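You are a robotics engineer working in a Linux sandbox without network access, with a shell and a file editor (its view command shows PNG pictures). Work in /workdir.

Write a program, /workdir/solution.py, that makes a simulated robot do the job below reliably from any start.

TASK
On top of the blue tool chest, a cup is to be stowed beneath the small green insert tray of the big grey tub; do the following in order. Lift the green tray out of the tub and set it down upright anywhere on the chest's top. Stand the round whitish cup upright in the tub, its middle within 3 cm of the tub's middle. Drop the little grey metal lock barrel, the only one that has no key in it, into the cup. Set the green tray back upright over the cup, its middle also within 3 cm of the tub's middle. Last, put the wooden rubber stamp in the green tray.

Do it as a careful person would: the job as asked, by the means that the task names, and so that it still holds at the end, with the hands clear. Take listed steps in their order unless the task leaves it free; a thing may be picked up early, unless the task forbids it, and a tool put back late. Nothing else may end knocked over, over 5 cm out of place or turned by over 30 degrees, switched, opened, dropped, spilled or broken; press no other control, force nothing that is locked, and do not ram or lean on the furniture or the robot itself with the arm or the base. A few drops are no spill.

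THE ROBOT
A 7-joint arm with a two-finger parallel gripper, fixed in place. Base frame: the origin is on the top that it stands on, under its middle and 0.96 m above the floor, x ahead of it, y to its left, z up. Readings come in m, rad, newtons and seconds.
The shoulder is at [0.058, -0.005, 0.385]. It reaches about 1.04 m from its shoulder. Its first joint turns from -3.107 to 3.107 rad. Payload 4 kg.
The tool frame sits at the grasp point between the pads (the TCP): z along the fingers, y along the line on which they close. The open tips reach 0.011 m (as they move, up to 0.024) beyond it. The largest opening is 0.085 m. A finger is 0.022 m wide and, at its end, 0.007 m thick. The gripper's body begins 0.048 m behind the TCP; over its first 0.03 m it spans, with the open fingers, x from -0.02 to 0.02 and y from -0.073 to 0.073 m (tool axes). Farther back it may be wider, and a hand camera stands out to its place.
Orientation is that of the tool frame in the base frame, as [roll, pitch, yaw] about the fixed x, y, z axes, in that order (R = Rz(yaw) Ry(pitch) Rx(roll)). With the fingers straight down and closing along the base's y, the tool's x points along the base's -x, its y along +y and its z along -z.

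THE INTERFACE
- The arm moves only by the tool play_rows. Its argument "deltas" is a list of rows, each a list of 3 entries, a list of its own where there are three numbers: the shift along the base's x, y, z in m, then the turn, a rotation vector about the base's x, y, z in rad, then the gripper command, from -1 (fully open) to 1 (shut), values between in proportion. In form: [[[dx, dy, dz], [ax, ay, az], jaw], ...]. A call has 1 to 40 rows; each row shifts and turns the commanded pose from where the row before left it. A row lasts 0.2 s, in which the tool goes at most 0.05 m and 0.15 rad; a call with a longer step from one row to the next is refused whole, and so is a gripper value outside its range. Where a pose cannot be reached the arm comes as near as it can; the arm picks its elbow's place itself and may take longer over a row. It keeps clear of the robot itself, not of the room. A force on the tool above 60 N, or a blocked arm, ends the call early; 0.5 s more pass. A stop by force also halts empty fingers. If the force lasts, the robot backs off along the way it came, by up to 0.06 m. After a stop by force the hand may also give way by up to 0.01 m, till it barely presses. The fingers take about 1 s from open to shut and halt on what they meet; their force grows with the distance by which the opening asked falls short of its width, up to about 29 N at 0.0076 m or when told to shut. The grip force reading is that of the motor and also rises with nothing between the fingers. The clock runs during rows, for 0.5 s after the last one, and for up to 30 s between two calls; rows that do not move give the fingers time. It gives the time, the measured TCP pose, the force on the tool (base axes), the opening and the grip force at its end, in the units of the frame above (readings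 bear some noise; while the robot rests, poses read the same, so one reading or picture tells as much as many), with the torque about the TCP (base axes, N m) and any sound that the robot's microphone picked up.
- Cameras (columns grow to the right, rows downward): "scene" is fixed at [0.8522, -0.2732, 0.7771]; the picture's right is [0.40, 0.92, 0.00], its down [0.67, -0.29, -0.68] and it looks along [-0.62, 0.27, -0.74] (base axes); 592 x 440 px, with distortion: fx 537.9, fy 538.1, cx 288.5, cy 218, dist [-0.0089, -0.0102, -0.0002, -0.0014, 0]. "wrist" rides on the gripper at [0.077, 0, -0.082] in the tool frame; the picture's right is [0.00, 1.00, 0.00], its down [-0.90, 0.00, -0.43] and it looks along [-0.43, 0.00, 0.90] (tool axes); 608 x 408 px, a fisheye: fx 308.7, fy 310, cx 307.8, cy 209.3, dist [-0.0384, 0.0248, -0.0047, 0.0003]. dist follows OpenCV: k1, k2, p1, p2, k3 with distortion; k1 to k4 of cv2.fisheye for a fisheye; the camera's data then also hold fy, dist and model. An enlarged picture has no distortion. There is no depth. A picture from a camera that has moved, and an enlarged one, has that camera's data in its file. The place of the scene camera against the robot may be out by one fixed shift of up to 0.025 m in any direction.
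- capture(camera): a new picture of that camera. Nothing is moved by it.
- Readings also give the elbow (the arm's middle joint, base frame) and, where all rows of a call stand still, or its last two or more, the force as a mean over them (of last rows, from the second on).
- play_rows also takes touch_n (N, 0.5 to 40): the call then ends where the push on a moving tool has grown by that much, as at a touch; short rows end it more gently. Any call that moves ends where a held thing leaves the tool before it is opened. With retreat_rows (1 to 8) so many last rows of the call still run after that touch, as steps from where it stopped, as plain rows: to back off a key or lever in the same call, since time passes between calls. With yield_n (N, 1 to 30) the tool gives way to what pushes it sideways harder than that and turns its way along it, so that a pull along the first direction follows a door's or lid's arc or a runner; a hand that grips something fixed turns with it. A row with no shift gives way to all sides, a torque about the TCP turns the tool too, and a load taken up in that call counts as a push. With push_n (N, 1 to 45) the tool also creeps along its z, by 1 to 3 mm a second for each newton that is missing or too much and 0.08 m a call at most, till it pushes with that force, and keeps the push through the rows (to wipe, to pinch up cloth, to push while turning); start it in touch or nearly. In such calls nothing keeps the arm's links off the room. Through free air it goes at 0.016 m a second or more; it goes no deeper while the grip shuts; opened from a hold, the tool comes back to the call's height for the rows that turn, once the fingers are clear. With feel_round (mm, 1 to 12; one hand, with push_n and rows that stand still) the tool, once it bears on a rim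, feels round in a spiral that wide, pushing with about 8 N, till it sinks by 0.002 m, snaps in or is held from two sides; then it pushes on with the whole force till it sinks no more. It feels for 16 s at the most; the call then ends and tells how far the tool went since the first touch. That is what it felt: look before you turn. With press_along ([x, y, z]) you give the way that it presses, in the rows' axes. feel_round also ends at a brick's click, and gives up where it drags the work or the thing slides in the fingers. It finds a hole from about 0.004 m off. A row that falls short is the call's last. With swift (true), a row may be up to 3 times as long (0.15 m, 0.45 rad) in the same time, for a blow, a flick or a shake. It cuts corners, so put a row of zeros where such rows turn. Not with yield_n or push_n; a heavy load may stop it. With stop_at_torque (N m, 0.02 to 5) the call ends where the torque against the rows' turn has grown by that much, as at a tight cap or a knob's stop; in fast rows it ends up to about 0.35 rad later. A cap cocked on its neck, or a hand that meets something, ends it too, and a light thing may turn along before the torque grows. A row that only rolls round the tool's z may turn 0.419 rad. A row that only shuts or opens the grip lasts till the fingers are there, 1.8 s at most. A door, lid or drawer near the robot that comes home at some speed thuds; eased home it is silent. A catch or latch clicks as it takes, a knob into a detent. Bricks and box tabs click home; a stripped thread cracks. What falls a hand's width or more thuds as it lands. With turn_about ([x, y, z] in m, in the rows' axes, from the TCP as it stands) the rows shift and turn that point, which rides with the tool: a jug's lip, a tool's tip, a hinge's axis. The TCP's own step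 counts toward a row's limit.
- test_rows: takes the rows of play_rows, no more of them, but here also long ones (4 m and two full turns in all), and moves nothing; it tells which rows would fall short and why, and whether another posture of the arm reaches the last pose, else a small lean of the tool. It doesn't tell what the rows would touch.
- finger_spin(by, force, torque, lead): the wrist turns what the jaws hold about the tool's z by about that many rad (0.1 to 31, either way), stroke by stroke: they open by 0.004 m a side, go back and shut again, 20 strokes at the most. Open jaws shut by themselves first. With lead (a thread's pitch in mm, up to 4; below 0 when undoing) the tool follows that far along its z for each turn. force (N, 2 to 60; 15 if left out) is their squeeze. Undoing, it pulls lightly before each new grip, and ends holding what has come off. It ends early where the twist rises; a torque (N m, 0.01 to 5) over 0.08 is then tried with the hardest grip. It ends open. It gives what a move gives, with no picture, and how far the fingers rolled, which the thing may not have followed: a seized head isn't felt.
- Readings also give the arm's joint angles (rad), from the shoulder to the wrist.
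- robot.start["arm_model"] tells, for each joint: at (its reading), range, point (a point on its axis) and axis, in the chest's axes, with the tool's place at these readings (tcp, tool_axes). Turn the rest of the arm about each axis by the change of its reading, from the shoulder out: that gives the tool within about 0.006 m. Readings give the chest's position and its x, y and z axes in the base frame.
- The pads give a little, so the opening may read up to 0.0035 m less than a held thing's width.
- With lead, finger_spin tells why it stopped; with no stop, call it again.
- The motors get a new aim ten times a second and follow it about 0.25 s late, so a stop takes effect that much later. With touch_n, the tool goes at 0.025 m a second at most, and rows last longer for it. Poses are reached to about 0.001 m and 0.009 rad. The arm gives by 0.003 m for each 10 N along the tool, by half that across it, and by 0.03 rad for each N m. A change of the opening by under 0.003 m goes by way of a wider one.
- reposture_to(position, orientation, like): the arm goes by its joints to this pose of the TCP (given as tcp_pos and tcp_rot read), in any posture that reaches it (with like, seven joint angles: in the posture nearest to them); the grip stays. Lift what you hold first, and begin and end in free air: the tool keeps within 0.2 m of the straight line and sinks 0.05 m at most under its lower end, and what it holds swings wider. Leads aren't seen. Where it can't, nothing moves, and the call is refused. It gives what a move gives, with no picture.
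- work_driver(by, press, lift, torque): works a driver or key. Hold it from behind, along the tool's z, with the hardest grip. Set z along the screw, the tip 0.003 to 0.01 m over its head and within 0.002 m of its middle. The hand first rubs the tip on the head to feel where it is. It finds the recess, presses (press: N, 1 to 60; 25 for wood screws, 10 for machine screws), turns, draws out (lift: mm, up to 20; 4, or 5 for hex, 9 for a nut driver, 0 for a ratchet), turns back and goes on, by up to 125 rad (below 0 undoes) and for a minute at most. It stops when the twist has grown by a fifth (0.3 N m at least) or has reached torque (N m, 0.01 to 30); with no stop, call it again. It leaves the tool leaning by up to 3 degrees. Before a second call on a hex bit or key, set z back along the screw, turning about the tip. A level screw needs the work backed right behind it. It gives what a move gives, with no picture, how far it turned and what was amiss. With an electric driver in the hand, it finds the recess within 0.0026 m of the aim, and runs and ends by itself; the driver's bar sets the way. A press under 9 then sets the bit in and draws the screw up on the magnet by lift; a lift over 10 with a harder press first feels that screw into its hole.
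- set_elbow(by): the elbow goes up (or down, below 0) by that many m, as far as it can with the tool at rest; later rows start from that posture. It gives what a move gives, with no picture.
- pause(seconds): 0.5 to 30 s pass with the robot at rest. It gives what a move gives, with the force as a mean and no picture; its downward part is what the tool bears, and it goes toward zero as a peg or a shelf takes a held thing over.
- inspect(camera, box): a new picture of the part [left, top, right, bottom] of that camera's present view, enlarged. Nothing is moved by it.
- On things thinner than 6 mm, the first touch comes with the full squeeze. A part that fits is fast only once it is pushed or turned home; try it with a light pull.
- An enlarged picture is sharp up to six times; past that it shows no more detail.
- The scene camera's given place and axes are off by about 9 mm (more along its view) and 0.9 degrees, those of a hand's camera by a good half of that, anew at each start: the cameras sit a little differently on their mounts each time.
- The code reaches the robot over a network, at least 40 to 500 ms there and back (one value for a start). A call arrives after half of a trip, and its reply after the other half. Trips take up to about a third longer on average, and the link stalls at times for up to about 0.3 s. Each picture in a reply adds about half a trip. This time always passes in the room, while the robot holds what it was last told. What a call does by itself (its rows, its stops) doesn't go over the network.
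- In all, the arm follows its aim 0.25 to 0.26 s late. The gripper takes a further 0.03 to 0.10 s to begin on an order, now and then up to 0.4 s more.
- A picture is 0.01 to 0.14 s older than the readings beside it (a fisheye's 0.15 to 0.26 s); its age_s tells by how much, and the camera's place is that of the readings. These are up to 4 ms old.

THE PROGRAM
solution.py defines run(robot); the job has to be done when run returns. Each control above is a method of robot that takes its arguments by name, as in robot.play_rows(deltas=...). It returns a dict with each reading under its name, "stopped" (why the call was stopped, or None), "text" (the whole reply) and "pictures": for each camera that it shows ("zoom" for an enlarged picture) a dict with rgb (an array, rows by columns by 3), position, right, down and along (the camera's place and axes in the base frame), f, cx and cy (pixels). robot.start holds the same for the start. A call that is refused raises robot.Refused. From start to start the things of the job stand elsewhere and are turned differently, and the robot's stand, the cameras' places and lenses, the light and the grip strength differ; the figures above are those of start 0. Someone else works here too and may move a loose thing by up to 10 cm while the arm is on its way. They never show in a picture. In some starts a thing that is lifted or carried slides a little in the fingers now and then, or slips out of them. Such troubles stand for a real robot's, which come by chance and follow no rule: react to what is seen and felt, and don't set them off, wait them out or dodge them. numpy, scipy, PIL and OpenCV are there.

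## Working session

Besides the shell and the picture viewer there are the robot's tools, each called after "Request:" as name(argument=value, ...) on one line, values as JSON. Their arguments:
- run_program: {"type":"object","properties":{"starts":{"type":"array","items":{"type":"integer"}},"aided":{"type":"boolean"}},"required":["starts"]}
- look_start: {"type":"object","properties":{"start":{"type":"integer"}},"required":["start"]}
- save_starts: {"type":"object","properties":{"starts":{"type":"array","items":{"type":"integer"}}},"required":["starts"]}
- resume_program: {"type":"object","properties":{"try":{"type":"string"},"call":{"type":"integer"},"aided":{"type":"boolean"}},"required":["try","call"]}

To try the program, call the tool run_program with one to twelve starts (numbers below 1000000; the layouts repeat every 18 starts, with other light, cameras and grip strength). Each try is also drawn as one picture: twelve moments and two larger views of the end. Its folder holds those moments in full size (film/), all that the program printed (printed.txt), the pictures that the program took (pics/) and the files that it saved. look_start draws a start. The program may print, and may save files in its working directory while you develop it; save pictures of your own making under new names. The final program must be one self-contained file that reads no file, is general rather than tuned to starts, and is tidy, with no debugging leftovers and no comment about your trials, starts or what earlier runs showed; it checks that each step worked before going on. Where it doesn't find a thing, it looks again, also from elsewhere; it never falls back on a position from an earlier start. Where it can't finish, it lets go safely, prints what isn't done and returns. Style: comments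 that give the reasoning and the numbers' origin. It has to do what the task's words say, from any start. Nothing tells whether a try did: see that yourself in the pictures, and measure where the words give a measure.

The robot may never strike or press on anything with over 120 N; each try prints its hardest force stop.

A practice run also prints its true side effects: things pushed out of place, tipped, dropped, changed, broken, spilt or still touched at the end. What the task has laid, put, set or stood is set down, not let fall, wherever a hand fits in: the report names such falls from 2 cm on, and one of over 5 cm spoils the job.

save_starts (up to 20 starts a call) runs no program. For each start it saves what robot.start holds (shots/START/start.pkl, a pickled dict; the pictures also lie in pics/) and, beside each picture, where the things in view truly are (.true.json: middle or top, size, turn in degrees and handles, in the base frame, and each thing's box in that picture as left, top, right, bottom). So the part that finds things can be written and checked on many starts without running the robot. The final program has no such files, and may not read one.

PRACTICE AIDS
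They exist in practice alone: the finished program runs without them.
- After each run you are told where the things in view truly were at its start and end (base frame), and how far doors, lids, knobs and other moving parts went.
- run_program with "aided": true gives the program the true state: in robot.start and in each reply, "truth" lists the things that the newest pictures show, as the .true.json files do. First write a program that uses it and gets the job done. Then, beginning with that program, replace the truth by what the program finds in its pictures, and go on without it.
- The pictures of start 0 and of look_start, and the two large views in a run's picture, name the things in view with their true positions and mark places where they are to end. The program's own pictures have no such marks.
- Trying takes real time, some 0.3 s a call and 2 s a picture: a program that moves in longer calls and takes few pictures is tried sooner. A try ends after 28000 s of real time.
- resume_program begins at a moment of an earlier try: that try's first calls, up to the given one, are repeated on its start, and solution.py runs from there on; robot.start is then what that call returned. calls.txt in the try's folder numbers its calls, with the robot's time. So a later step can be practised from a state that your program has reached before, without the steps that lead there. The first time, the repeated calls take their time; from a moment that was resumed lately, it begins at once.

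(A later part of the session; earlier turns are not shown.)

```bash
cd /workdir && cat src/a_geometry.py src/b_seeing.py
```

```text
"""Stow a cup, with the lock barrel in it, under the green tray of the grey tub; the stamp goes on top.

The hand camera does all the seeing. It is first calibrated against the tub's rim; then the
outlines of the things are fitted to colour masks. Each round looks at the whole top, takes the
first step that does not hold yet, and does it with a grip that has been checked for room against
all that was seen. A thing is looked at again on the way to it, and is set down by touch. One that
was moved or has slipped out is thus simply the next round's work.

Lengths are in m and angles in rad. A pose is a 4 x 4 matrix in the base frame, whose z = 0 is the
chest's top; a thing's own frame sits at the middle of its bounding box, with z up when it stands.
"""
import contextlib
import heapq
import itertools
from collections import Counter, namedtuple

import cv2
import numpy as np
from scipy.spatial import cKDTree
from scipy.spatial.transform import Rotation

X, Y, Z = np.eye(3)


# ---------------------------------------------------------------- geometry

def turn(vector):
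    return Rotation.from_rotvec(vector).as_matrix()


def turn_vector(matrix):
    return Rotation.from_matrix(matrix).as_rotvec()


def pose(place=(0, 0, 0), axes=np.eye(3)):
    matrix = np.eye(4)
    matrix[:3, :3], matrix[:3, 3] = axes, place
    return matrix


def level(place, yaw=0.0):
    return pose(place, turn(yaw * Z))


def shifted(at, by):
    return pose(at[:3, 3] + by, at[:3, :3])


def apply(at, points):
    return points @ at[:3, :3].T + at[:3, 3]


def within(at, points):
    """The points in the frame of that pose."""
    return (points - at[:3, 3]) @ at[:3, :3]


def wrap(angle, period=2 * np.pi):
    return (angle + period / 2) % period - period / 2


def yaw_of(at):
    return np.arctan2(at[1, 0], at[0, 0])


def tilt_of(at):
    return np.arccos(np.clip(at[2, 2], -1, 1))


def gap_xy(first, second):
    return np.linalg.norm(first[:2, 3] - second[:2, 3])


def ring(z, half_x, half_y, corner, step=0.003):
    """Evenly spaced points round a rectangle with round corners (a circle if all three are equal)."""
    angle = (np.arange(32) // 8 * 7 + np.arange(32) % 8) * np.pi / 14
    points = np.c_[np.repeat([1, -1, -1, 1], 8) * (half_x - corner) + corner * np.cos(angle),
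                   np.repeat([1, 1, -1, -1], 8) * (half_y - corner) + corner * np.sin(angle),
                   np.full(32, z)]
    return along_loop(points, step)


def along_loop(points, step):
    loop = np.vstack([points, points[:1]])
    length = np.r_[0, np.cumsum(np.linalg.norm(np.diff(loop, axis=0), axis=1))]
    at = np.linspace(0, length[-1], max(12, int(length[-1] / step)), endpoint=False)
    return np.stack([np.interp(at, length, column) for column in loop.T], axis=1)


def outside_by(points, half_x, half_y, corner):
    """Signed distance in x and y from a rectangle with round corners; below 0 inside."""
    beyond = np.abs(points[..., :2]) - [half_x - corner, half_y - corner]
    return np.linalg.norm(np.maximum(beyond, 0), axis=-1) + np.minimum(beyond.max(axis=-1), 0) - corner


def skin(profile, step):
    """Points on the surface that joins the rings (z, half x, half y, corner radius) of a profile."""
    rings = [ring(*profile[0], step)]
    for lower, upper in zip(np.array(profile), np.array(profile[1:])):
        count = int(np.ceil(np.linalg.norm((upper - lower)[:3]) / step))
        rings += [ring(*(lower + (upper - lower) * k / count), step) for k in range(1, count + 1)]
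    return np.vstack(rings)


def lathe(*rows):
    return [(z, radius, radius, radius) for z, radius in rows]


class Shape:
    """A thing as convex parts (for its outline in a picture) and as a skin of points (for room).

    Profiles count z from the thing's foot; `lining` goes on from the last ring, down the inside.
    """

    def __init__(self, height, parts, lining=()):
        foot = height / 2 * Z
        self.height = height
        self.hulls = [np.vstack([ring(*row, 0.004) for row in part]) - foot for part in parts]
        self.corners = np.vstack(self.hulls)
        self.radius = np.linalg.norm(self.corners, axis=1).max()
        # 4 mm is finer than the 7 mm of a finger tip, so no finger fits between the points unnoticed.
        self.skin = np.vstack([skin(part, 0.004) for part in parts[:-1]]
                              + [skin(parts[-1] + list(lining), 0.004)]) - foot

    def lowest(self, at):
        return apply(at, self.corners)[:, 2].min()

    def highest(self, at):
        return apply(at, self.corners)[:, 2].max()


# The things' sizes, measured in enlarged side views. Tub and tray have a lip and flared walls.
TUB_RIM, TUB_MOUTH = (0.154, 0.104, 0.025), (0.146, 0.096, 0.0177)
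TUB_HEIGHT, FLOOR = 0.1, 0.004  # tub, tray and cup all have a floor 4 mm thick
CUP_RADIUS = 0.0405
TUB = Shape(TUB_HEIGHT, [[(0, 0.142, 0.092, 0.015), (0.094, 0.15, 0.1, 0.021), (0.095, *TUB_RIM), (0.1, *TUB_RIM)]],
            [(0.1, *TUB_MOUTH), (FLOOR, 0.138, 0.088, 0.01), (FLOOR, 0.052, 0.002, 0.002)])
SHAPES = {
    "tray": Shape(0.035, [[(0, 0.063, 0.043, 0.007), (0.004, 0.0665, 0.0465, 0.009),
                           (0.031, 0.072, 0.052, 0.012), (0.035, 0.072, 0.052, 0.012)]],
                  [(0.035, 0.067, 0.047, 0.008), (FLOOR, 0.063, 0.043, 0.005), (FLOOR, 0.022, 0.002, 0.002)]),
    "cup": Shape(0.06, [lathe((0, 0.036), (0.01, CUP_RADIUS), (0.06, CUP_RADIUS))],
                 lathe((0.06, 0.037), (FLOOR, 0.036), (FLOOR, 0.002))),
    "stamp": Shape(0.078, [[(0, 0.03, 0.015, 0.001), (0.005, 0.031, 0.016, 0.002), (0.021, 0.031, 0.016, 0.002),
                            (0.022, 0.016, 0.002, 0.002)],
                           lathe((0.022, 0.0085), (0.034, 0.007)), lathe((0.034, 0.007), (0.049, 0.0085)),
                           lathe((0.049, 0.0085), (0.063, 0.015), (0.071, 0.0135), (0.076, 0.008), (0.078, 0.002))]),
    "barrel": Shape(0.033, [lathe((0, 0.003), (0.003, 0.007), (0.033, 0.007))]),
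}
BARREL_RADIUS = 0.007
# The chest's top inside its blue lip, and that lip's width and height.
CHEST_HALF, LIP_WIDTH, LIP_HEIGHT = (0.328, 0.218), 0.01, 0.012
LIP = skin([(0.002, *CHEST_HALF, 0.001), (LIP_HEIGHT, *CHEST_HALF, 0.001),
            (LIP_HEIGHT, CHEST_HALF[0] + LIP_WIDTH, CHEST_HALF[1] + LIP_WIDTH, 0.001)], 0.005)
# The robot's own stand, fixed in the base frame: round foot, mounting plate, the arm's column, a post.
STAND_PARTS = [skin(lathe((0, 0.11), (0.03, 0.11), (0.07, 0.09)), 0.008),
               skin([(0.07, 0.105, 0.17, 0.001), (0.1, 0.105, 0.17, 0.001), (0.1, 0.04, 0.1, 0.001)], 0.008)
               + [0.015, 0.04, 0],
               skin(lathe((0.1, 0.05), (0.44, 0.06)), 0.012) + [0.06, 0, 0],
               skin(lathe((0.1, 0.035), (0.44, 0.035)), 0.012) + [-0.04, 0.17, 0]]
# The level floors on which a thing can lie: height over the holder's middle, outline, and the holder's mouth.
FLOORS = {"chest": (0, (*CHEST_HALF, 0.001), None),
          "tub": (FLOOR - TUB_HEIGHT / 2, (0.138, 0.088, 0.01), (TUB_HEIGHT / 2, *TUB_MOUTH)),
          "tray": (FLOOR - 0.0175, (0.063, 0.043, 0.005), (0.0175, 0.067, 0.047, 0.008)),
          "cup": (FLOOR - 0.03, (0.036,) * 3, (0.03, 0.037, 0.037, 0.037))}


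def stands(at):
    return at is not None and tilt_of(at) < 0.08


def lies_over(place, holder, places, margin=0.005):
    """Whether a place is above that holder's floor."""
    return holder in places and outside_by(within(places[holder], place), *FLOORS[holder][1]) < margin


# ---------------------------------------------------------------- the hand

FULL_OPENING = 0.085


def tip_reach(opening):
    """How far the tips stand beyond the TCP: they swing on links 57 mm long, 24 mm out when shut."""
    return 0.024 - 0.057 + np.sqrt(0.057 ** 2 - (opening / 2 - 0.006) ** 2)


def hand_boxes(opening):
    """The hand as boxes [low corner, high corner] in the tool frame, measured in side views.

    The first four are the two finger tips (pad and backing), the rest stays off the things.
    """
    half, tip = opening / 2, tip_reach(opening)
    knuckle = 0.065 + 0.008 * min(1, opening / 0.06)
    ankle = half + 0.033
    sided = [(0.011, half, half + 0.0075, tip - 0.0375, tip),
             (0.008, half + 0.002, half + 0.0135, tip - 0.042, tip - 0.006),
             (0.0195, half + 0.001, ankle, tip - 0.056, tip - 0.04),
             (0.0195, half * 0.7, (2 * ankle + knuckle) / 3, tip - 0.066, tip - 0.056),
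             (0.0195, half * 0.4, (ankle + 2 * knuckle) / 3, tip - 0.078, tip - 0.066)]
    boxes = [[(-x, min(side * inner, side * outer), back), (x, max(side * inner, side * outer), front)]
             for x, inner, outer, back, front in sided for side in (1, -1)]
    boxes += [[(-0.02, -knuckle, -0.1), (0.02, knuckle, tip - 0.078)],
              [(-0.02, -0.025, -0.1), (0.02, 0.025, -0.048)],  # palm
              [(-0.038, -0.038, -0.15), (0.038, 0.038, -0.1)],  # coupling
              [(-0.057, -0.022, -0.126), (-0.03, 0.022, -0.085)],  # connector box
              [(0.038, -0.015, -0.13), (0.1, 0.015, -0.085)],  # hand camera
              [(-0.047, -0.047, -0.33), (0.082, 0.047, -0.138)]]  # wrist with its sensor head
    return np.array(boxes)


def box_corners(boxes):
    picks = np.array(list(itertools.product((0, 1), repeat=3)))
    return boxes[:, picks, np.arange(3)]


def hand_skin(opening):
    """Points through the hand, at most 25 mm apart."""
    return np.vstack([list(itertools.product(*(np.linspace(a, b, 2 + int((b - a) / 0.025)) for a, b in zip(*box))))
                      for box in hand_boxes(opening)])


def room_for_hand(tool, opening, points):
    """How far the hand passes beside the nearest of the points as it comes along its fingers to that pose.

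    Gives -1 if it would dip into the chest's top. Ahead, the tips need only 1 mm of room, since they go
    down to floors whose height is known; the rest of the hand needs 4.
    """
    boxes = hand_boxes(opening)
    tips = np.arange(len(boxes)) < 4
    fronts = boxes[:, 1, 2] + np.where(tips, 0.001, 0.004)
    if np.any(apply(tool, box_corners(boxes))[..., 2].min(axis=1) < np.where(tips, 0.001, LIP_HEIGHT)):
        return -1.0
    local = within(tool, points)
    local = local[(np.abs(local[:, 0]) < 0.13) & (np.abs(local[:, 1]) < 0.1) & (local[:, 2] > -0.45)]
    x, y, z = np.ascontiguousarray(local.T)
    return min(np.maximum(np.maximum(low[0] - x, x - high[0]), np.maximum(low[1] - y, y - high[1]))[z < front]
               .min(initial=0.03) for (low, high), front in zip(boxes, fronts))


# ---------------------------------------------------------------- pictures

def sample(image, pixels):
    pixels = np.atleast_2d(pixels.astype(np.float32))
    grid = pixels[None] if pixels.ndim == 2 else pixels
    values = cv2.remap(image, grid[..., 0], grid[..., 1], cv2.INTER_LINEAR)
    return values[0] if pixels.ndim == 2 else values


def grown(mask, by):
    return cv2.dilate(mask.astype(np.uint8), cv2.getStructuringElement(cv2.MORPH_ELLIPSE, (2 * by + 1,) * 2)) > 0


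def loop_normals(pixels):
    """Outward unit normals of a closed curve in a picture."""
    tangent = np.roll(pixels, -1, axis=0) - np.roll(pixels, 1, axis=0)
    normal = tangent[:, ::-1] * [1, -1] / (np.linalg.norm(tangent, axis=1, keepdims=True) + 1e-9)
    return normal if np.sum(normal * (pixels - pixels.mean(axis=0))) > 0 else -normal


class View:
    """One picture of the hand camera, with the tool's pose and opening at that moment."""

    def __init__(self, picture, tool, opening, mount):
        self.picture, self.tool, self.opening = picture, tool, opening
        self.rgb = cv2.GaussianBlur(picture["rgb"].astype(np.float32), (0, 0), 0.7)
        self.brightness = np.log(self.rgb.mean(axis=2) + 4)
        self.remount(mount)

    def remount(self, mount):
        """Correct the camera's given pose by a shift and a turn (six numbers) in its own axes."""
        u, _, vt = np.linalg.svd(np.c_[self.picture["right"], self.picture["down"], self.picture["along"]])
        self.place = np.asarray(self.picture["position"]) + u @ vt @ mount[:3]
        self.axes = u @ vt @ turn(mount[3:])

    def project(self, points):
        lens, local = self.picture, (points - self.place) @ self.axes
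        off_axis = np.hypot(local[..., 0], local[..., 1]) + 1e-12
        angle = np.minimum(np.arctan2(off_axis, local[..., 2]), 1.6)
        k1, k2, k3, k4 = lens["dist"][:4]
        square = angle ** 2
        scale = angle * (1 + square * (k1 + square * (k2 + square * (k3 + square * k4)))) / off_axis
        return np.stack([lens["cx"] + lens["f"] * scale * local[..., 0],
                         lens["cy"] + lens["fy"] * scale * local[..., 1]], axis=-1)

    def rays(self, pixels):
        lens = self.picture
        flat = cv2.fisheye.undistortPoints(
            np.asarray(pixels, float).reshape(-1, 1, 2),
            np.array([[lens["f"], 0, lens["cx"]], [0, lens["fy"], lens["cy"]], [0, 0, 1]]),
            np.asarray(lens["dist"][:4], float)).reshape(-1, 2)
        rays = np.c_[flat, np.ones(len(flat))] @ self.axes.T
        return rays / np.linalg.norm(rays, axis=1, keepdims=True)

    def on_plane(self, pixels, z):
        rays = self.rays(pixels)
        return self.place + rays * ((z - self.place[2]) / np.minimum(rays[:, 2], -1e-3))[:, None]

    def slopes(self, points, normals):
        """How many pixels each point's image goes along its normal for a metre along x, y and z."""
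        here = self.project(points)
        return np.stack([((self.project(points + 1e-4 * axis) - here) * normals).sum(axis=1) / 1e-4
                         for axis in (X, Y, Z)], axis=1)

    def hull_loop(self, points, step=0.002):
        """The points of a convex body that form its outline from here, in order."""
        rays = points - self.place
        rays /= np.linalg.norm(rays, axis=1, keepdims=True)
        ahead = rays.mean(axis=0) / np.linalg.norm(rays.mean(axis=0))
        side = np.cross(ahead, self.axes[:, 1] + 0.01 * self.axes[:, 0])
        flat = rays @ np.c_[side, np.cross(ahead, side)] / np.maximum(rays @ ahead, 0.05)[:, None]
        order = cv2.convexHull((flat * 1000).astype(np.float32), returnPoints=False)[:, 0]
        return along_loop(points[order], step)

    def filled(self, loops):
        mask = np.zeros(self.brightness.shape, np.uint8)
        for loop in loops:
            cv2.fillPoly(mask, [np.round(self.project(loop) * 8).astype(np.int32)], 1, shift=3)
        return mask > 0

    def covered_by(self, bodies):
        return self.filled([self.hull_loop(body, 0.005) for body in bodies])

    def find_clear_part(self):
        """The pixels that show the room: not the black corners, the picture's border or the fingers."""
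        rows, columns = np.indices(self.brightness.shape)
        self.clear = np.hypot(columns - self.picture["cx"], rows - self.picture["cy"]) < self.picture["f"]
        self.clear[[0, 1, -2, -1]] = self.clear[:, [0, 1, -2, -1]] = False
        fingers = apply(self.tool, box_corners(hand_boxes(self.opening)[:12]))
< truncated lines 329-413 >
...       layers += [cv2.GaussianBlur(part.astype(np.float32), (0, 0), 1.2) for part in (edge.real, edge.imag)]
    rim = ring(0, *np.mean([TUB_RIM, TUB_MOUTH], axis=0))
    facing = np.arctan2(*loop_normals(rim[:, :2]).T[::-1])
    found = best_match(layers, rim, lambda yaw: (np.cos(2 * (facing + yaw)), np.sin(2 * (facing + yaw))),
                       np.radians(np.arange(-90, 90, 3)))
    return shifted(found, TUB_HEIGHT / 2 * Z)


def fit_tub(views, tub, mount, calibrate):
    """Fit the rim's two edges to the pictures. Gives the tub, the mount and the share of edge points met.

    With `calibrate` the camera's mount is fitted as well. Views at different turns of the hand tell
    the two apart, since an error of the mount turns with the hand while the tub stays.
    """
    edges = [(ring(TUB_HEIGHT / 2, *TUB_RIM, 0.005), -1), (ring(TUB_HEIGHT / 2, *TUB_MOUTH, 0.005), 1)]
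    # The mount is off by some 5 mm and half a degree; the tub's x, y and yaw are free.
    stiffness = 1 / np.array([0.005] * 3 + [0.009] * 3 + [1] * 3) * ([1] * 9 if calibrate else [1e6] * 6 + [1] * 3)
    for reach in (12, 10, 7, 5, 3, 3, 3):
        steps = np.arange(-reach, reach + 0.1, 0.5)
        slopes, misses, looked_at = [np.zeros((0, 9))], [np.zeros(0)], 0
        for view, (edge, sign) in itertools.product(views, edges):
            points = apply(tub, edge)
            pixels = view.project(points)
            normals = loop_normals(pixels)
            lines = pixels[:, None] + steps[:, None] * normals[:, None]
            # The rim faces the light, so it is brighter than what lies on either side of it.
            rise = sign * np.gradient(sample(view.brightness, lines), 0.5, axis=1)
            peak = rise.argmax(axis=1)
            seen = view.sees(lines).all(axis=1)
            met = seen & (rise.max(axis=1) > 0.025) & (peak > 0) & (peak < len(steps) - 1)
            looked_at += seen.sum()
            slope = view.slopes(points, normals)[met]
            slopes.append(np.c_[-slope @ view.axes, -np.cross(points[met] - view.place, slope) @ view.axes,
                                slope[:, :2], np.cross(points[met] - tub[:3, 3], slope)[:, 2]])
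            misses.append(steps[peak[met]])
        slope, miss = np.vstack(slopes), np.concatenate(misses)
        weight = 1 / (1 + (miss / (reach / 4)) ** 2)
        change = np.linalg.solve(slope.T @ (slope * weight[:, None]) + np.diag(stiffness ** 2),
                                 slope.T @ (miss * weight) - calibrate * stiffness ** 2 * np.r_[mount, 0, 0, 0])
        mount = mount + change[:6]
        tub = level(tub[:3, 3] + [*change[6:8], 0], yaw_of(tub) + change[8])
        for view in views:
            view.remount(mount)
    return tub, mount, np.sum(np.abs(miss) < 1.1) / max(looked_at, 100)


def best_calibration(views, guesses):
    """Fit tub and mount from one first guess after the other, till nearly the whole rim is met.

    A guess that is out by more than the rim's width (8 mm) can hook the fit on a wrong edge.
    """
    fits = []
    for tub, mount in guesses:
        for view in views:
            view.remount(mount)
        fits.append(fit_tub(views, search_tub(views) if tub is None else tub, mount, calibrate=True))
        if fits[-1][2] > 0.9:
            break
    best = max(fits, key=lambda fit: fit[2])
    for view in views:
        view.remount(best[1])
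        view.find_clear_part()
    return best


def calibrate_height(view):
    """In one view, the rim's size and shape tell the camera's height and lean."""
    return best_calibration([view], [(None, np.r_[along * Z, 0, 0, 0]) for along in (0, 0.01, -0.01, 0.02, -0.02)])


def calibrate_sideways(views, tub, mount):
    """What the first view leaves open is a level shift of camera and tub together; the others settle it."""
    shifts = sorted(itertools.product(np.arange(-3, 4) * 0.007, repeat=2), key=np.linalg.norm)
    return best_calibration(views, [(shifted(tub, [*shift, 0]), mount + np.r_[shift @ views[0].axes[:2], 0, 0, 0])
                                    for shift in np.array(shifts)])


def tub_grey(views, tub):
    """The colour of the tub's inner walls, high up where nothing stands before them."""
    wall = apply(tub, np.vstack([ring(z, 0.143, 0.093, 0.015) for z in (0.025, 0.035)]))
    colours = []
    for view in views:
        pixels = view.project(wall)
        colours.append(sample(view.rgb, pixels)[view.sees(pixels)])
    return np.median(np.vstack(colours), axis=0)


def search_chest(views):
    """The chest's top, from its blue lip."""
    blue = sum(np.prod(view.top_map(view.warmth < -0.45, LIP_HEIGHT, MAP_X, MAP_Y), axis=0) for view in views)
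    lip = ring(0, CHEST_HALF[0] + LIP_WIDTH / 2, CHEST_HALF[1] + LIP_WIDTH / 2, 0.001)
    layers = [cv2.GaussianBlur(blue.astype(np.float32), (0, 0), 1.5)]
    rough = best_match(layers, lip, lambda yaw: [1], np.radians(np.arange(-90, 90, 3)))
    return best_match(layers, lip, lambda yaw: [1], yaw_of(rough) + np.radians(np.arange(-2, 2.1, 0.5)))


# ---------------------------------------------------------------- tray, cup and stamp

# How far a fit may plausibly move from its first guess: x, y, z and the turns about them.
RESTING = np.array([0.1, 0.1, 1e-5, 1e-5, 1e-5, 1])
FREE = np.array([0.1, 0.1, 0.1, 1, 1, 1])
CUP_RIM = ring(0.03, *[CUP_RADIUS - 0.0003] * 3, 0.003)
CUP_MOUTH = skin(lathe((0.03, 0.037), (0.03, 0.003)), 0.005)
# A right pose scores 0.8 to 1 from afar, and a bit less from close by, where the fingers shade the thing.
SURE_FIT, FAIR_FIT = 0.8, 0.55
# First guesses for a thing that has fallen: flat on a side, or leaning on something.
TUMBLES = {"cup": [(np.pi / 2 * X, RESTING), (0.5 * X, FREE), (0.9 * X, FREE)],
           "stamp": [(1.42 * X, FREE), (1.3 * Y, FREE)],
           "tray": [(np.pi * X, RESTING)] + [(tilt * axis, FREE) for tilt in (0.5, 1.2) for axis in (X, Y)]}
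HIDDEN_BY = {"tray": ("cup", "stamp"), "cup": ("tray", "stamp"), "stamp": ()}


class Sighting:
    """What one view shows of one thing near a place: its mask there and the mask's true border."""

    def __init__(self, view, name, near, radius):
        self.view, self.name, self.shape = view, name, SHAPES[name]
        ball = near + radius * np.vstack([ring(z, *[np.sqrt(1 - z * z)] * 3, 0.5) for z in (-0.9, -0.5, 0, 0.5, 0.9)])
        ball[:, 2] = np.minimum(ball[:, 2], view.place[2] - 0.02)
        _, labels, stats, _ = cv2.connectedComponentsWithStats(view.masks[name] * view.covered_by([ball]))
        areas = stats[1:, cv2.CC_STAT_AREA]
        self.mask = np.isin(labels, 1 + np.flatnonzero(areas > max(60, 0.15 * areas.max(initial=0)))).astype(np.uint8)
        loops, _ = cv2.findContours(self.mask, cv2.RETR_EXTERNAL, cv2.CHAIN_APPROX_NONE)
        cv2.drawContours(self.mask, loops, -1, 1, -1)
        # Where the mask ends at a finger, at the tub's rim or at another thing, it may just be hidden.
        self.unknown = grown(~(view.on_top if name == "cup" else view.clear), 2)
        for other in HIDDEN_BY[name]:
            solid = cv2.morphologyEx(view.masks[other], cv2.MORPH_OPEN, np.ones((5, 5)))
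            self.unknown |= grown(solid, 2) & (self.mask == 0)
        border = np.vstack([loop[:, 0] for loop in loops] + [np.zeros((0, 2), int)])
        border = border[~grown(self.unknown, 2)[border[:, 1], border[:, 0]]]
        if len(border) and near[2] < TUB_HEIGHT:
            at_rim = outside_by(within(view.tub, view.on_plane(border, TUB_HEIGHT)), *TUB_RIM)
            border = border[(at_rim > 0.004) | (at_rim < -0.011)]
        self.border = border[::max(1, len(border) // 120)].astype(float)

    def outline(self, at):
        """Points on the thing's outline at that pose, their pixels and the outward normals there."""
        loops = [self.view.hull_loop(apply(at, hull)) for hull in self.shape.hulls]
        images = [self.view.project(loop) for loop in loops]
        normals = [loop_normals(image) for image in images]
        free = [np.all([((image[:, None] - images[k][::3]) * normals[k][::3]).sum(axis=2).max(axis=1) > -0.5
                        for k in range(len(images)) if k != part] + [np.ones(len(image), bool)], axis=0)
                for part, image in enumerate(images)]
        return [np.vstack(parts)[np.concatenate(free)] for parts in (loops, images, normals)]

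    def misses(self, at, reach):
        """Model points, their normals in the picture, and by how many pixels the picture lies off them."""
        points, pixels, normals = self.outline(at)
        distance, nearest = cKDTree(pixels).query(self.border)
        # Border pixels lie half a pixel inside the true edge.
        miss = ((self.border - pixels[nearest]) * normals[nearest]).sum(axis=1) + 0.5
        miss = np.where(distance > np.abs(miss) + 4, np.sign(miss) * distance, miss)
        # Shade takes bites out of the cup's mask, and its label out of the stamp's: they say nothing.
        telling = (miss > -reach) | (self.name == "tray")
        points, normals, miss = points[nearest[telling]], normals[nearest[telling]], miss[telling]
        if self.name == "cup" and within(at, self.view.place)[2] > 0.04:
            rim = apply(at, CUP_RIM)
            pixels = self.view.project(rim)
            across, steps = loop_normals(pixels), np.arange(-reach, reach + 0.1, 0.5)
            lines = pixels[:, None] + steps[:, None] * across[:, None]
            ridge = sample(self.view.ridges, lines)
            seen = self.view.sees(lines).all(axis=1) & ~self.view.hidden_by_tub(rim)
            off = np.where(ridge.max(axis=1) > 0.05, steps[ridge.argmax(axis=1)], np.inf)
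            points, normals = np.vstack([points, rim[seen]]), np.vstack([normals, across[seen]])
            miss = np.r_[miss, off[seen]]
        return points, normals, miss

    def support(self, at):
        """Of the thing's surface points that should show, how many fall on its mask, and how many are there."""
        points, eye = apply(at, self.shape.skin[::7]), within(at, self.view.place)
        if self.name == "cup":
            # Its mouth and upper side show well; the lower wall is in shade or takes on the tub's hue.
            into_mouth = eye[2] > 0.6 * np.linalg.norm(eye)
            points = apply(at, CUP_MOUTH) if into_mouth else points[points[:, 2] > at[2, 3] + 0.015]
        pixels = self.view.project(points)
        shown = (sample((~self.unknown).astype(np.float32), pixels) > 0.99) & ~self.view.hidden_by_tub(points)
        return np.sum(sample(grown(self.mask, 2).astype(np.float32), pixels)[shown] > 0.5), shown.sum()


def fit_thing(sightings, guess, spread):
    """Draw the thing's outline onto the masks' borders. Gives its pose and a quality from 0 to 1."""
    at, stiffness = guess, np.diag(spread ** -2.0)
    for reach in (24, 16, 12, 8, 6, 4, 3, 3):  # in pixels: from a wide catch down to the edge's own blur
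        normal = stiffness + np.diag([1e3] * 3 + [10] * 3) * reach  # damping, for what a view leaves open
        pull = -stiffness @ np.r_[at[:3, 3] - guess[:3, 3], turn_vector(at[:3, :3] @ guess[:3, :3].T)]
        for sighting in sightings:
            points, normals, miss = sighting.misses(at, reach)
            slope = sighting.view.slopes(points, normals)
            slope = np.c_[slope, np.cross(points - at[:3, 3], slope)]
            weight = 1 / (1 + (miss / (reach / 3)) ** 2)
            normal += slope.T @ (slope * weight[:, None])
            pull += slope.T @ (np.where(weight > 0, miss, 0) * weight)
        change = np.linalg.solve(normal, pull)
        at = pose(at[:3, 3] + change[:3], turn(change[3:]) @ at[:3, :3])
    return at, fit_quality(sightings, at)


def fit_quality(sightings, at):
    miss = np.concatenate([sighting.misses(at, 4)[2] for sighting in sightings])
    on_mask, shown = np.sum([sighting.support(at) for sighting in sightings], axis=0)
    if len(miss) < 25 or shown < 10:
        return 0.0
    return np.mean(1 / (1 + (miss / 3.5) ** 4)) * on_mask / shown


def sightings_near(name, views, at):
    return [Sighting(view, name, at[:3, 3], SHAPES[name].radius + 0.02) for view in views]


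def refit_thing(name, views, guess):
    """Follow a thing that may have been slid or turned a little on what it rests on."""
    return fit_thing(sightings_near(name, views, guess), guess, RESTING)


def supports(name, place, places):
    """The heights of the level surfaces on which that thing could be standing there."""
    heights = [FLOOR if lies_over(place, "tub", places) else 0]
    if name == "tray" and stands(places.get("cup")) and np.hypot(*(place - places["cup"][:3, 3])[:2]) < 0.06:
        heights.append(SHAPES["cup"].highest(places["cup"]))
    if name != "tray" and stands(places.get("tray")) and lies_over(place, "tray", places):
        heights.append(SHAPES["tray"].lowest(places["tray"]) + FLOOR)
    return heights


def likely_places(name, views, places):
    """Where the thing's middle would be if one of the larger patches of its colour were it."""
    found = []
    for view in views:
        _, _, stats, middles = cv2.connectedComponentsWithStats(view.masks[name])
        patches = [middles[k] for k in 1 + np.argsort(-stats[1:, cv2.CC_STAT_AREA]) if stats[k, cv2.CC_STAT_AREA] > 250]
        for pixel in [p for p in patches if lies_over(view.on_plane(p, 0.05)[0], "chest", places, 0.03)][:2]:
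            for height in supports(name, view.on_plane(pixel, 0.05)[0], places):
                place = view.on_plane(pixel, height + SHAPES[name].height / 2)[0]
                if all(np.linalg.norm(place - other) > 0.015 for other in found):
                    found.append(place)
    return found


def search_thing(name, views, places):
    """Find a thing anywhere on the top, standing or tumbled. Gives its pose and the fit's quality."""
    shape, yaws = SHAPES[name], np.arange(8) * np.pi / 4
    spots = [(place, [Sighting(view, name, place, shape.radius + 0.03) for view in views])
             for place in likely_places(name, views, places)]
    standing = [fit_thing(sightings, level(place, yaw), RESTING)
                for place, sightings in spots for yaw in yaws[:1 if name == "cup" else 4]]
    best = max(standing, key=lambda fit: fit[1], default=(None, 0.0))
    if best[1] > SURE_FIT:
        return refit_thing(name, views, best[0])
    for (place, sightings), yaw, (tilt, spread) in itertools.product(spots[:3], yaws, TUMBLES[name]):
        guess = pose(place, turn(yaw * Z) @ turn(tilt))
        guess = shifted(guess, (place[2] - shape.height / 2 - shape.lowest(guess)) * Z)
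        at, quality = fit_thing(sightings, guess, spread)
        # With more guesses and more freedoms to fit with, a tumbled pose must be clearly better to count.
        quality -= 0.05 if spread is RESTING else 0.1
        if quality > best[1] and -0.012 < shape.lowest(at) < TUB_HEIGHT + 0.01:
            best = shifted(at, max(0, supports(name, at[:3, 3], places)[0] - shape.lowest(at)) * Z), quality
    return best
```

```bash
cd /workdir && cat src/c_barrel.py src/e_arm.py; sed -n 85,180p src/b_seeing.py
```

```text
# ---------------------------------------------------------------- the barrel

BARREL_SEEN = 0.3  # a barrel in plain view scores 0.5 to 1, shade and sheen under 0.15
LYING, STANDING = [turn(yaw * Z) @ turn(np.pi / 2 * Y) for yaw in np.radians(np.arange(0, 180, 6))], [np.eye(3)]


def standing_over(holder, places):
    """The convex parts of the other things that rise above the holder's floor."""
    floor = places[holder][2, 3] + FLOORS[holder][0]
    return [apply(places[name], hull) for name in places.keys() & {"tray", "cup", "stamp"} - {holder}
            if SHAPES[name].highest(places[name]) > floor + 0.01 for hull in SHAPES[name].hulls]


def bare_floor(view, holder, places):
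    """The pixels in which the holder's floor should show, but for a barrel on it."""
    height, outline, mouth = FLOORS[holder]
    at = places[holder]
    bare = view.on_mat if holder == "chest" else view.clear & view.filled([apply(at, ring(*mouth))])
    bare = bare & view.filled([apply(at, ring(height + BARREL_RADIUS, *outline))])
    return ~grown(~bare, 1) & ~grown(view.covered_by(standing_over(holder, places)), 6)


def barrel_signal(view, holder):
    """What sets the metal off from each floor, scaled so that a barrel stands out by about 1.

    It is brighter than the mat, bluer than tub and cup, and without the green that the tray keeps
    even where it shines.
    """
    if holder == "chest":
        return view.brightness / 0.8
    return -np.minimum(view.greenness, 0.15) / 0.15 if holder == "tray" else -view.warmth / 0.13


def barrel_map(view, holder, places, xs, ys, z):
    """One floor redrawn from above at 1 mm a pixel: how barrel-like it is (0 to 1), and where it shows."""
    layers = np.dstack([barrel_signal(view, holder), bare_floor(view, holder, places)])
    signal, bare = cv2.split(view.top_map(layers, z, xs, ys)[0])
    bare = bare > 0.99
    # Closing fills the barrel's dark slots; the opening, with a disc wider than the barrel, leaves the floor.
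    signal = cv2.morphologyEx(cv2.GaussianBlur(signal, (0, 0), 1), cv2.MORPH_CLOSE, np.ones((3, 3)))
    disc = cv2.getStructuringElement(cv2.MORPH_ELLIPSE, (25, 25))
    floor = cv2.dilate(np.where(bare, cv2.erode(np.where(bare, signal, 99), disc), -99), disc)
    return np.dstack([np.clip((signal - floor - 0.25) / 0.4, 0, 1) * bare, bare]).astype(np.float32)


def patch(points, origin, shape):
    """The convex patch round those points, in a map of 1 mm a pixel that begins at the origin."""
    cells = cv2.convexHull(((points[:, :2] - origin) * 8000).astype(np.int32))
    return cv2.fillConvexPoly(np.zeros(shape, np.float32), cells, 1, shift=3)


def spot_barrel(views, holder, places, attitudes):
    """The pose on one floor at which a barrel best explains all the views, and a score from 0 to 1.

    The score is the overlap of its outline and the barrel-like pixels, as a share of both together. In
    one view a standing barrel looks like one that lies pointing away; a second view tells them apart.
    """
    height, outline, _ = FLOORS[holder]
    rim = apply(places[holder], ring(height + BARREL_RADIUS, *outline))
    origin, z = rim.min(axis=0)[:2] - 0.06, rim[0, 2]
    xs, ys = (np.arange(start, end + 0.061, 0.001) for start, end in zip(origin, rim.max(axis=0)))
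    maps = [barrel_map(view, holder, places, xs, ys, z) for view in views]
    size = maps[0].shape[:2]
    # Walls and things leave no room for it, less 3 mm for the error of seeing them.
    solid = 1 - patch(rim, origin, size) + sum(patch(part[part[:, 2] < z + 0.02], origin, size) for part in
                                               standing_over(holder, places) if abs(part[:, 2].min() - z) < 0.012)
    solid = cv2.erode(solid, np.ones((7, 7)))
    peaks = [cv2.minMaxLoc(cv2.GaussianBlur(layers[..., 0], (0, 0), 5))[1::2] for layers in maps]
    best = (None, 0.0)
    for (column, row), axes in itertools.product([cell for peak, cell in peaks if peak > 0.2], attitudes):
        at = pose([xs[column], ys[row], z - BARREL_RADIUS - SHAPES["barrel"].lowest(pose(axes=axes))], axes)
        body, window = apply(at, SHAPES["barrel"].corners), np.s_[row - 55:row + 56, column - 55:column + 56]

        def summed(image, points, margin):
            """The image's sum under the patch, widened by a margin, for each shift of up to 15 mm."""
            pattern = patch(points, at[:2, 3] - 0.04, (81, 81))
            pattern = grown(pattern, margin) if margin > 0 else ~grown(1 - pattern, -margin)
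            return cv2.matchTemplate(image[window], pattern.astype(np.float32), cv2.TM_CCORR)

        # The 200 mm² (half a barrel) keep a sliver from scoring high; its rounded edges fade by 1 mm.
        both, either = 0, 200 + 10 * summed(solid, body, -1)
        for view, layers in zip(views, maps):
            image = view.place + (body - view.place) * (z - view.place[2]) / (body - view.place)[:, 2:]
            covered = summed(layers[..., 0], image, -1)
            both += covered
            either += summed(layers[..., 1], image, -1) + summed(layers[..., 0], image, 9) - covered
        _, score, _, cell = cv2.minMaxLoc(both / either * (0.9 if stands(at) else 1))  # it seldom lands on end
        if score > best[1]:
            best = shifted(at, np.r_[np.array(cell) - 15, 0] / 1000), score
    return best


# ---------------------------------------------------------------- the arm

class Trouble(Exception):
    """A step did not go as planned. The next round looks afresh."""


class Slipped(Trouble):
    """The thing is no longer in the fingers."""


class Stuck(Exception):
    """The job cannot be finished."""


class Arm:
    EMPTY = 0.0012  # shut on nothing the opening reads 0; the thinnest wall, the tray's, reads 0.0026

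    def __init__(self, robot):
        self.robot, self.reading = robot, robot.start
        self.opening, self.holding = FULL_OPENING, False

    @property
    def tool(self):
        return pose(self.reading["tcp_pos"], Rotation.from_euler("xyz", self.reading["tcp_rot"]).as_matrix())

    @property
    def jaw(self):
        return 1 - 2 * self.opening / FULL_OPENING

    def rows(self, tools, step, swing):
        """Rows from the measured pose on, so that errors of following never add up."""
        rows = []
        for start, end in zip([self.tool] + tools, tools):
            shift, spin = end[:3, 3] - start[:3, 3], turn_vector(end[:3, :3] @ start[:3, :3].T)
            count = int(np.ceil(max(np.linalg.norm(shift) / step, np.linalg.norm(spin) / swing, 1e-9)))
            rows += [[(shift / count).tolist(), (spin / count).tolist(), self.jaw]] * count
        return rows

    def play(self, rows, **stops):
        """Play the rows; gives whether a force or a block has ended them early."""
        for first in range(0, len(rows), 40):
            self.reading = self.robot.play_rows(deltas=rows[first:first + 40], **stops)
            stopped = self.reading["stopped"] or ""
            if (self.holding and self.reading["width"] < self.EMPTY) or "left the tool" in stopped:
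                self.holding = False
                raise Slipped("it slipped from the fingers")
            if stopped:
                return True
        return False

    def rest(self, count):
        return [[[0, 0, 0], [0, 0, 0], self.jaw]] * count

    def move(self, tools):
        """Go through free air. Two rows of rest at the end let the arm, and so the next picture, catch up."""
        if self.play(self.rows(tools, 0.03, 0.14) + self.rest(2)):
            raise Trouble("the arm met something on its way")
        if np.linalg.norm((self.tool - tools[-1])[:3, 3]) > 0.01:
            raise Trouble("the arm fell short")

    def feel(self, tool):
        """Go at 2 cm a second till a push of 3 N (the readings' noise is 0.5 N); gives whether there was one."""
        return self.play(self.rows([tool], 0.004, 0.05) + self.rest(2), touch_n=3)

    def set_fingers(self, opening):
        """Seven rows cover the fingers' second of travel and their delay of up to 0.4 s."""
        self.opening, self.holding = opening, False
        self.play(self.rest(7))

    def can_follow(self, tools):
        rows = self.rows(tools, 1, 1.5)
        return "would fall short" not in self.robot.test_rows(deltas=rows)["text"]

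    def find_clear_part(self):
        """The pixels that show the room: not the black corners, the picture's border or the fingers."""
        rows, columns = np.indices(self.brightness.shape)
        self.clear = np.hypot(columns - self.picture["cx"], rows - self.picture["cy"]) < self.picture["f"]
        self.clear[[0, 1, -2, -1]] = self.clear[:, [0, 1, -2, -1]] = False
        fingers = apply(self.tool, box_corners(hand_boxes(self.opening)[:12]))
        self.clear &= ~grown(self.covered_by(fingers), 4)

    def sees(self, pixels):
        return sample(self.clear.astype(np.float32), pixels) > 0.99

    def top_map(self, image, z, xs, ys):
        """The image as it would lie on the plane at height z: one row for each y, one column for each x."""
        pixels = self.project(np.stack([*np.meshgrid(xs, ys), np.full((len(ys), len(xs)), z)], axis=-1))
        return sample(image.astype(np.float32), pixels), self.sees(pixels)

    def find_hues(self, grey):
        """Hues as logarithms of colour ratios against the tub's grey, which takes out light and cast."""
        red, green, blue = np.moveaxis(np.log((self.rgb + 4) / (grey + 4)), 2, 0)
        self.warmth, self.greenness = red - blue, green - (red + blue) / 2

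    def sort_pixels(self, tub, chest):
        """Make a mask for each coloured thing. Each limit lies about halfway between two surfaces:

        greenness is 0.3 on the tray and under 0.08 on all else; warmth is 0.4 on the stamp's wood (0.25
        where it shines), 0.17 on the room's floor, -0.06 to 0.06 in the tub, -0.13 on the cup and under
        -0.5 on the blue lip. The cup has the mat's hue, but is at least half as bright again.
        """
        self.tub = tub
        self.on_tub = self.covered_by([apply(tub, TUB.corners)])
        stand = grown(self.covered_by([part[::7] for part in STAND_PARTS[:2]]), 4)
        top = self.filled([apply(chest, ring(0, *CHEST_HALF, 0.001, 0.01))])
        self.on_mat = top & ~self.on_tub & ~stand & self.clear
        self.on_top = self.on_mat | (self.on_tub & self.clear)
        green = self.greenness > 0.13
        mat = self.brightness[self.on_mat & ~green]
        self.mat_brightness = np.percentile(mat, 40) if mat.size > 2000 else np.median(self.brightness) - 0.8
        wood = (self.warmth > np.where(self.on_top, 0.18, 0.28)) & (self.brightness > self.mat_brightness)
        # Where the cup is brighter than the tub, the camera washes out its hue by about this much.
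        tub_brightness = np.median(self.brightness[self.on_tub]) if self.on_tub.any() else np.inf
        washed = 0.1 * np.maximum(0, self.brightness - tub_brightness)
        cool = (self.warmth < np.where(self.on_tub, washed - 0.1, -0.06)) & (self.warmth > -0.3)
        white = cool & ~grown(green, 1) & (self.brightness > self.mat_brightness + 0.4) & self.on_top
        self.masks = {name: cv2.morphologyEx((mask & self.clear).astype(np.uint8), cv2.MORPH_OPEN, np.ones((3, 3)))
                      for name, mask in (("tray", green), ("stamp", wood), ("cup", white))}
        # The cup's rim shows as a thin line that is brighter than both its sides.
        self.ridges = cv2.morphologyEx(self.brightness, cv2.MORPH_TOPHAT, np.ones((7, 7)))

    def hidden_by_tub(self, points):
        local, eye = within(self.tub, points), within(self.tub, self.place)
        rim = TUB_HEIGHT / 2
        to_rim = (eye - local) * ((rim - local[:, 2]) / np.maximum(eye[2] - local[:, 2], 1e-3))[:, None]
        inside = outside_by(local, *TUB_MOUTH) < 0
        behind_wall = outside_by(local + to_rim, *TUB_MOUTH) > -0.002
        behind_tub = np.min([outside_by(local + k * to_rim, *TUB_RIM) for k in (0.3, 0.6, 1)], axis=0) < 0.002
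        return (local[:, 2] < rim) & np.where(inside, behind_wall, behind_tub)


# ---------------------------------------------------------------- tub, chest and the camera's mount

MAP_STEP = 0.0025
MAP_X, MAP_Y = np.arange(-0.3, 0.9, MAP_STEP), np.arange(-0.6, 0.6, MAP_STEP)  # all that is in easy reach
TUB_SEEN = 0.7  # the rim's true place has 0.85 or more of its edge points met


def best_match(layers, points, weights_at, yaws):
    """Slide and turn a pattern of points over top maps; gives the level pose where it scores highest."""
    half = int(np.linalg.norm(points[:, :2], axis=1).max() / MAP_STEP) + 2
    best = (-np.inf, None)
    for yaw in yaws:
        cells = np.round(points @ turn(yaw * Z).T / MAP_STEP).astype(int) + half
        score = 0
        for layer, weights in zip(layers, weights_at(yaw)):
            pattern = np.zeros((2 * half + 1,) * 2, np.float32)
            np.add.at(pattern, (cells[:, 1], cells[:, 0]), weights)
            score = score + cv2.filter2D(layer, -1, pattern, borderType=cv2.BORDER_CONSTANT)
        row, column = np.unravel_index(score.argmax(), score.shape)
        if score[row, column] > best[0]:
            best = (score[row, column], level((MAP_X[column], MAP_Y[row], 0), yaw))
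    return best[1]


def search_tub(views):
    """The rough pose of the tub: where edges run the right way all round a rim of its size and height."""
    layers = np.zeros((2, len(MAP_Y), len(MAP_X)), np.float32)
    for view in views:
        image, seen = view.top_map(view.brightness, TUB_HEIGHT, MAP_X, MAP_Y)
        slope = cv2.Sobel(image, -1, 1, 0) + 1j * cv2.Sobel(image, -1, 0, 1)
        # Doubling the angle makes an edge count alike whichever of its sides is the bright one.
        edge = slope ** 2 / (np.abs(slope) ** 2 + 0.2 ** 2) * ~grown(~seen, 2)
        layers += [cv2.GaussianBlur(part.astype(np.float32), (0, 0), 1.2) for part in (edge.real, edge.imag)]
    rim = ring(0, *np.mean([TUB_RIM, TUB_MOUTH], axis=0))
    facing = np.arctan2(*loop_normals(rim[:, :2]).T[::-1])
    found = best_match(layers, rim, lambda yaw: (np.cos(2 * (facing + yaw)), np.sin(2 * (facing + yaw))),
                       np.radians(np.arange(-90, 90, 3)))
```

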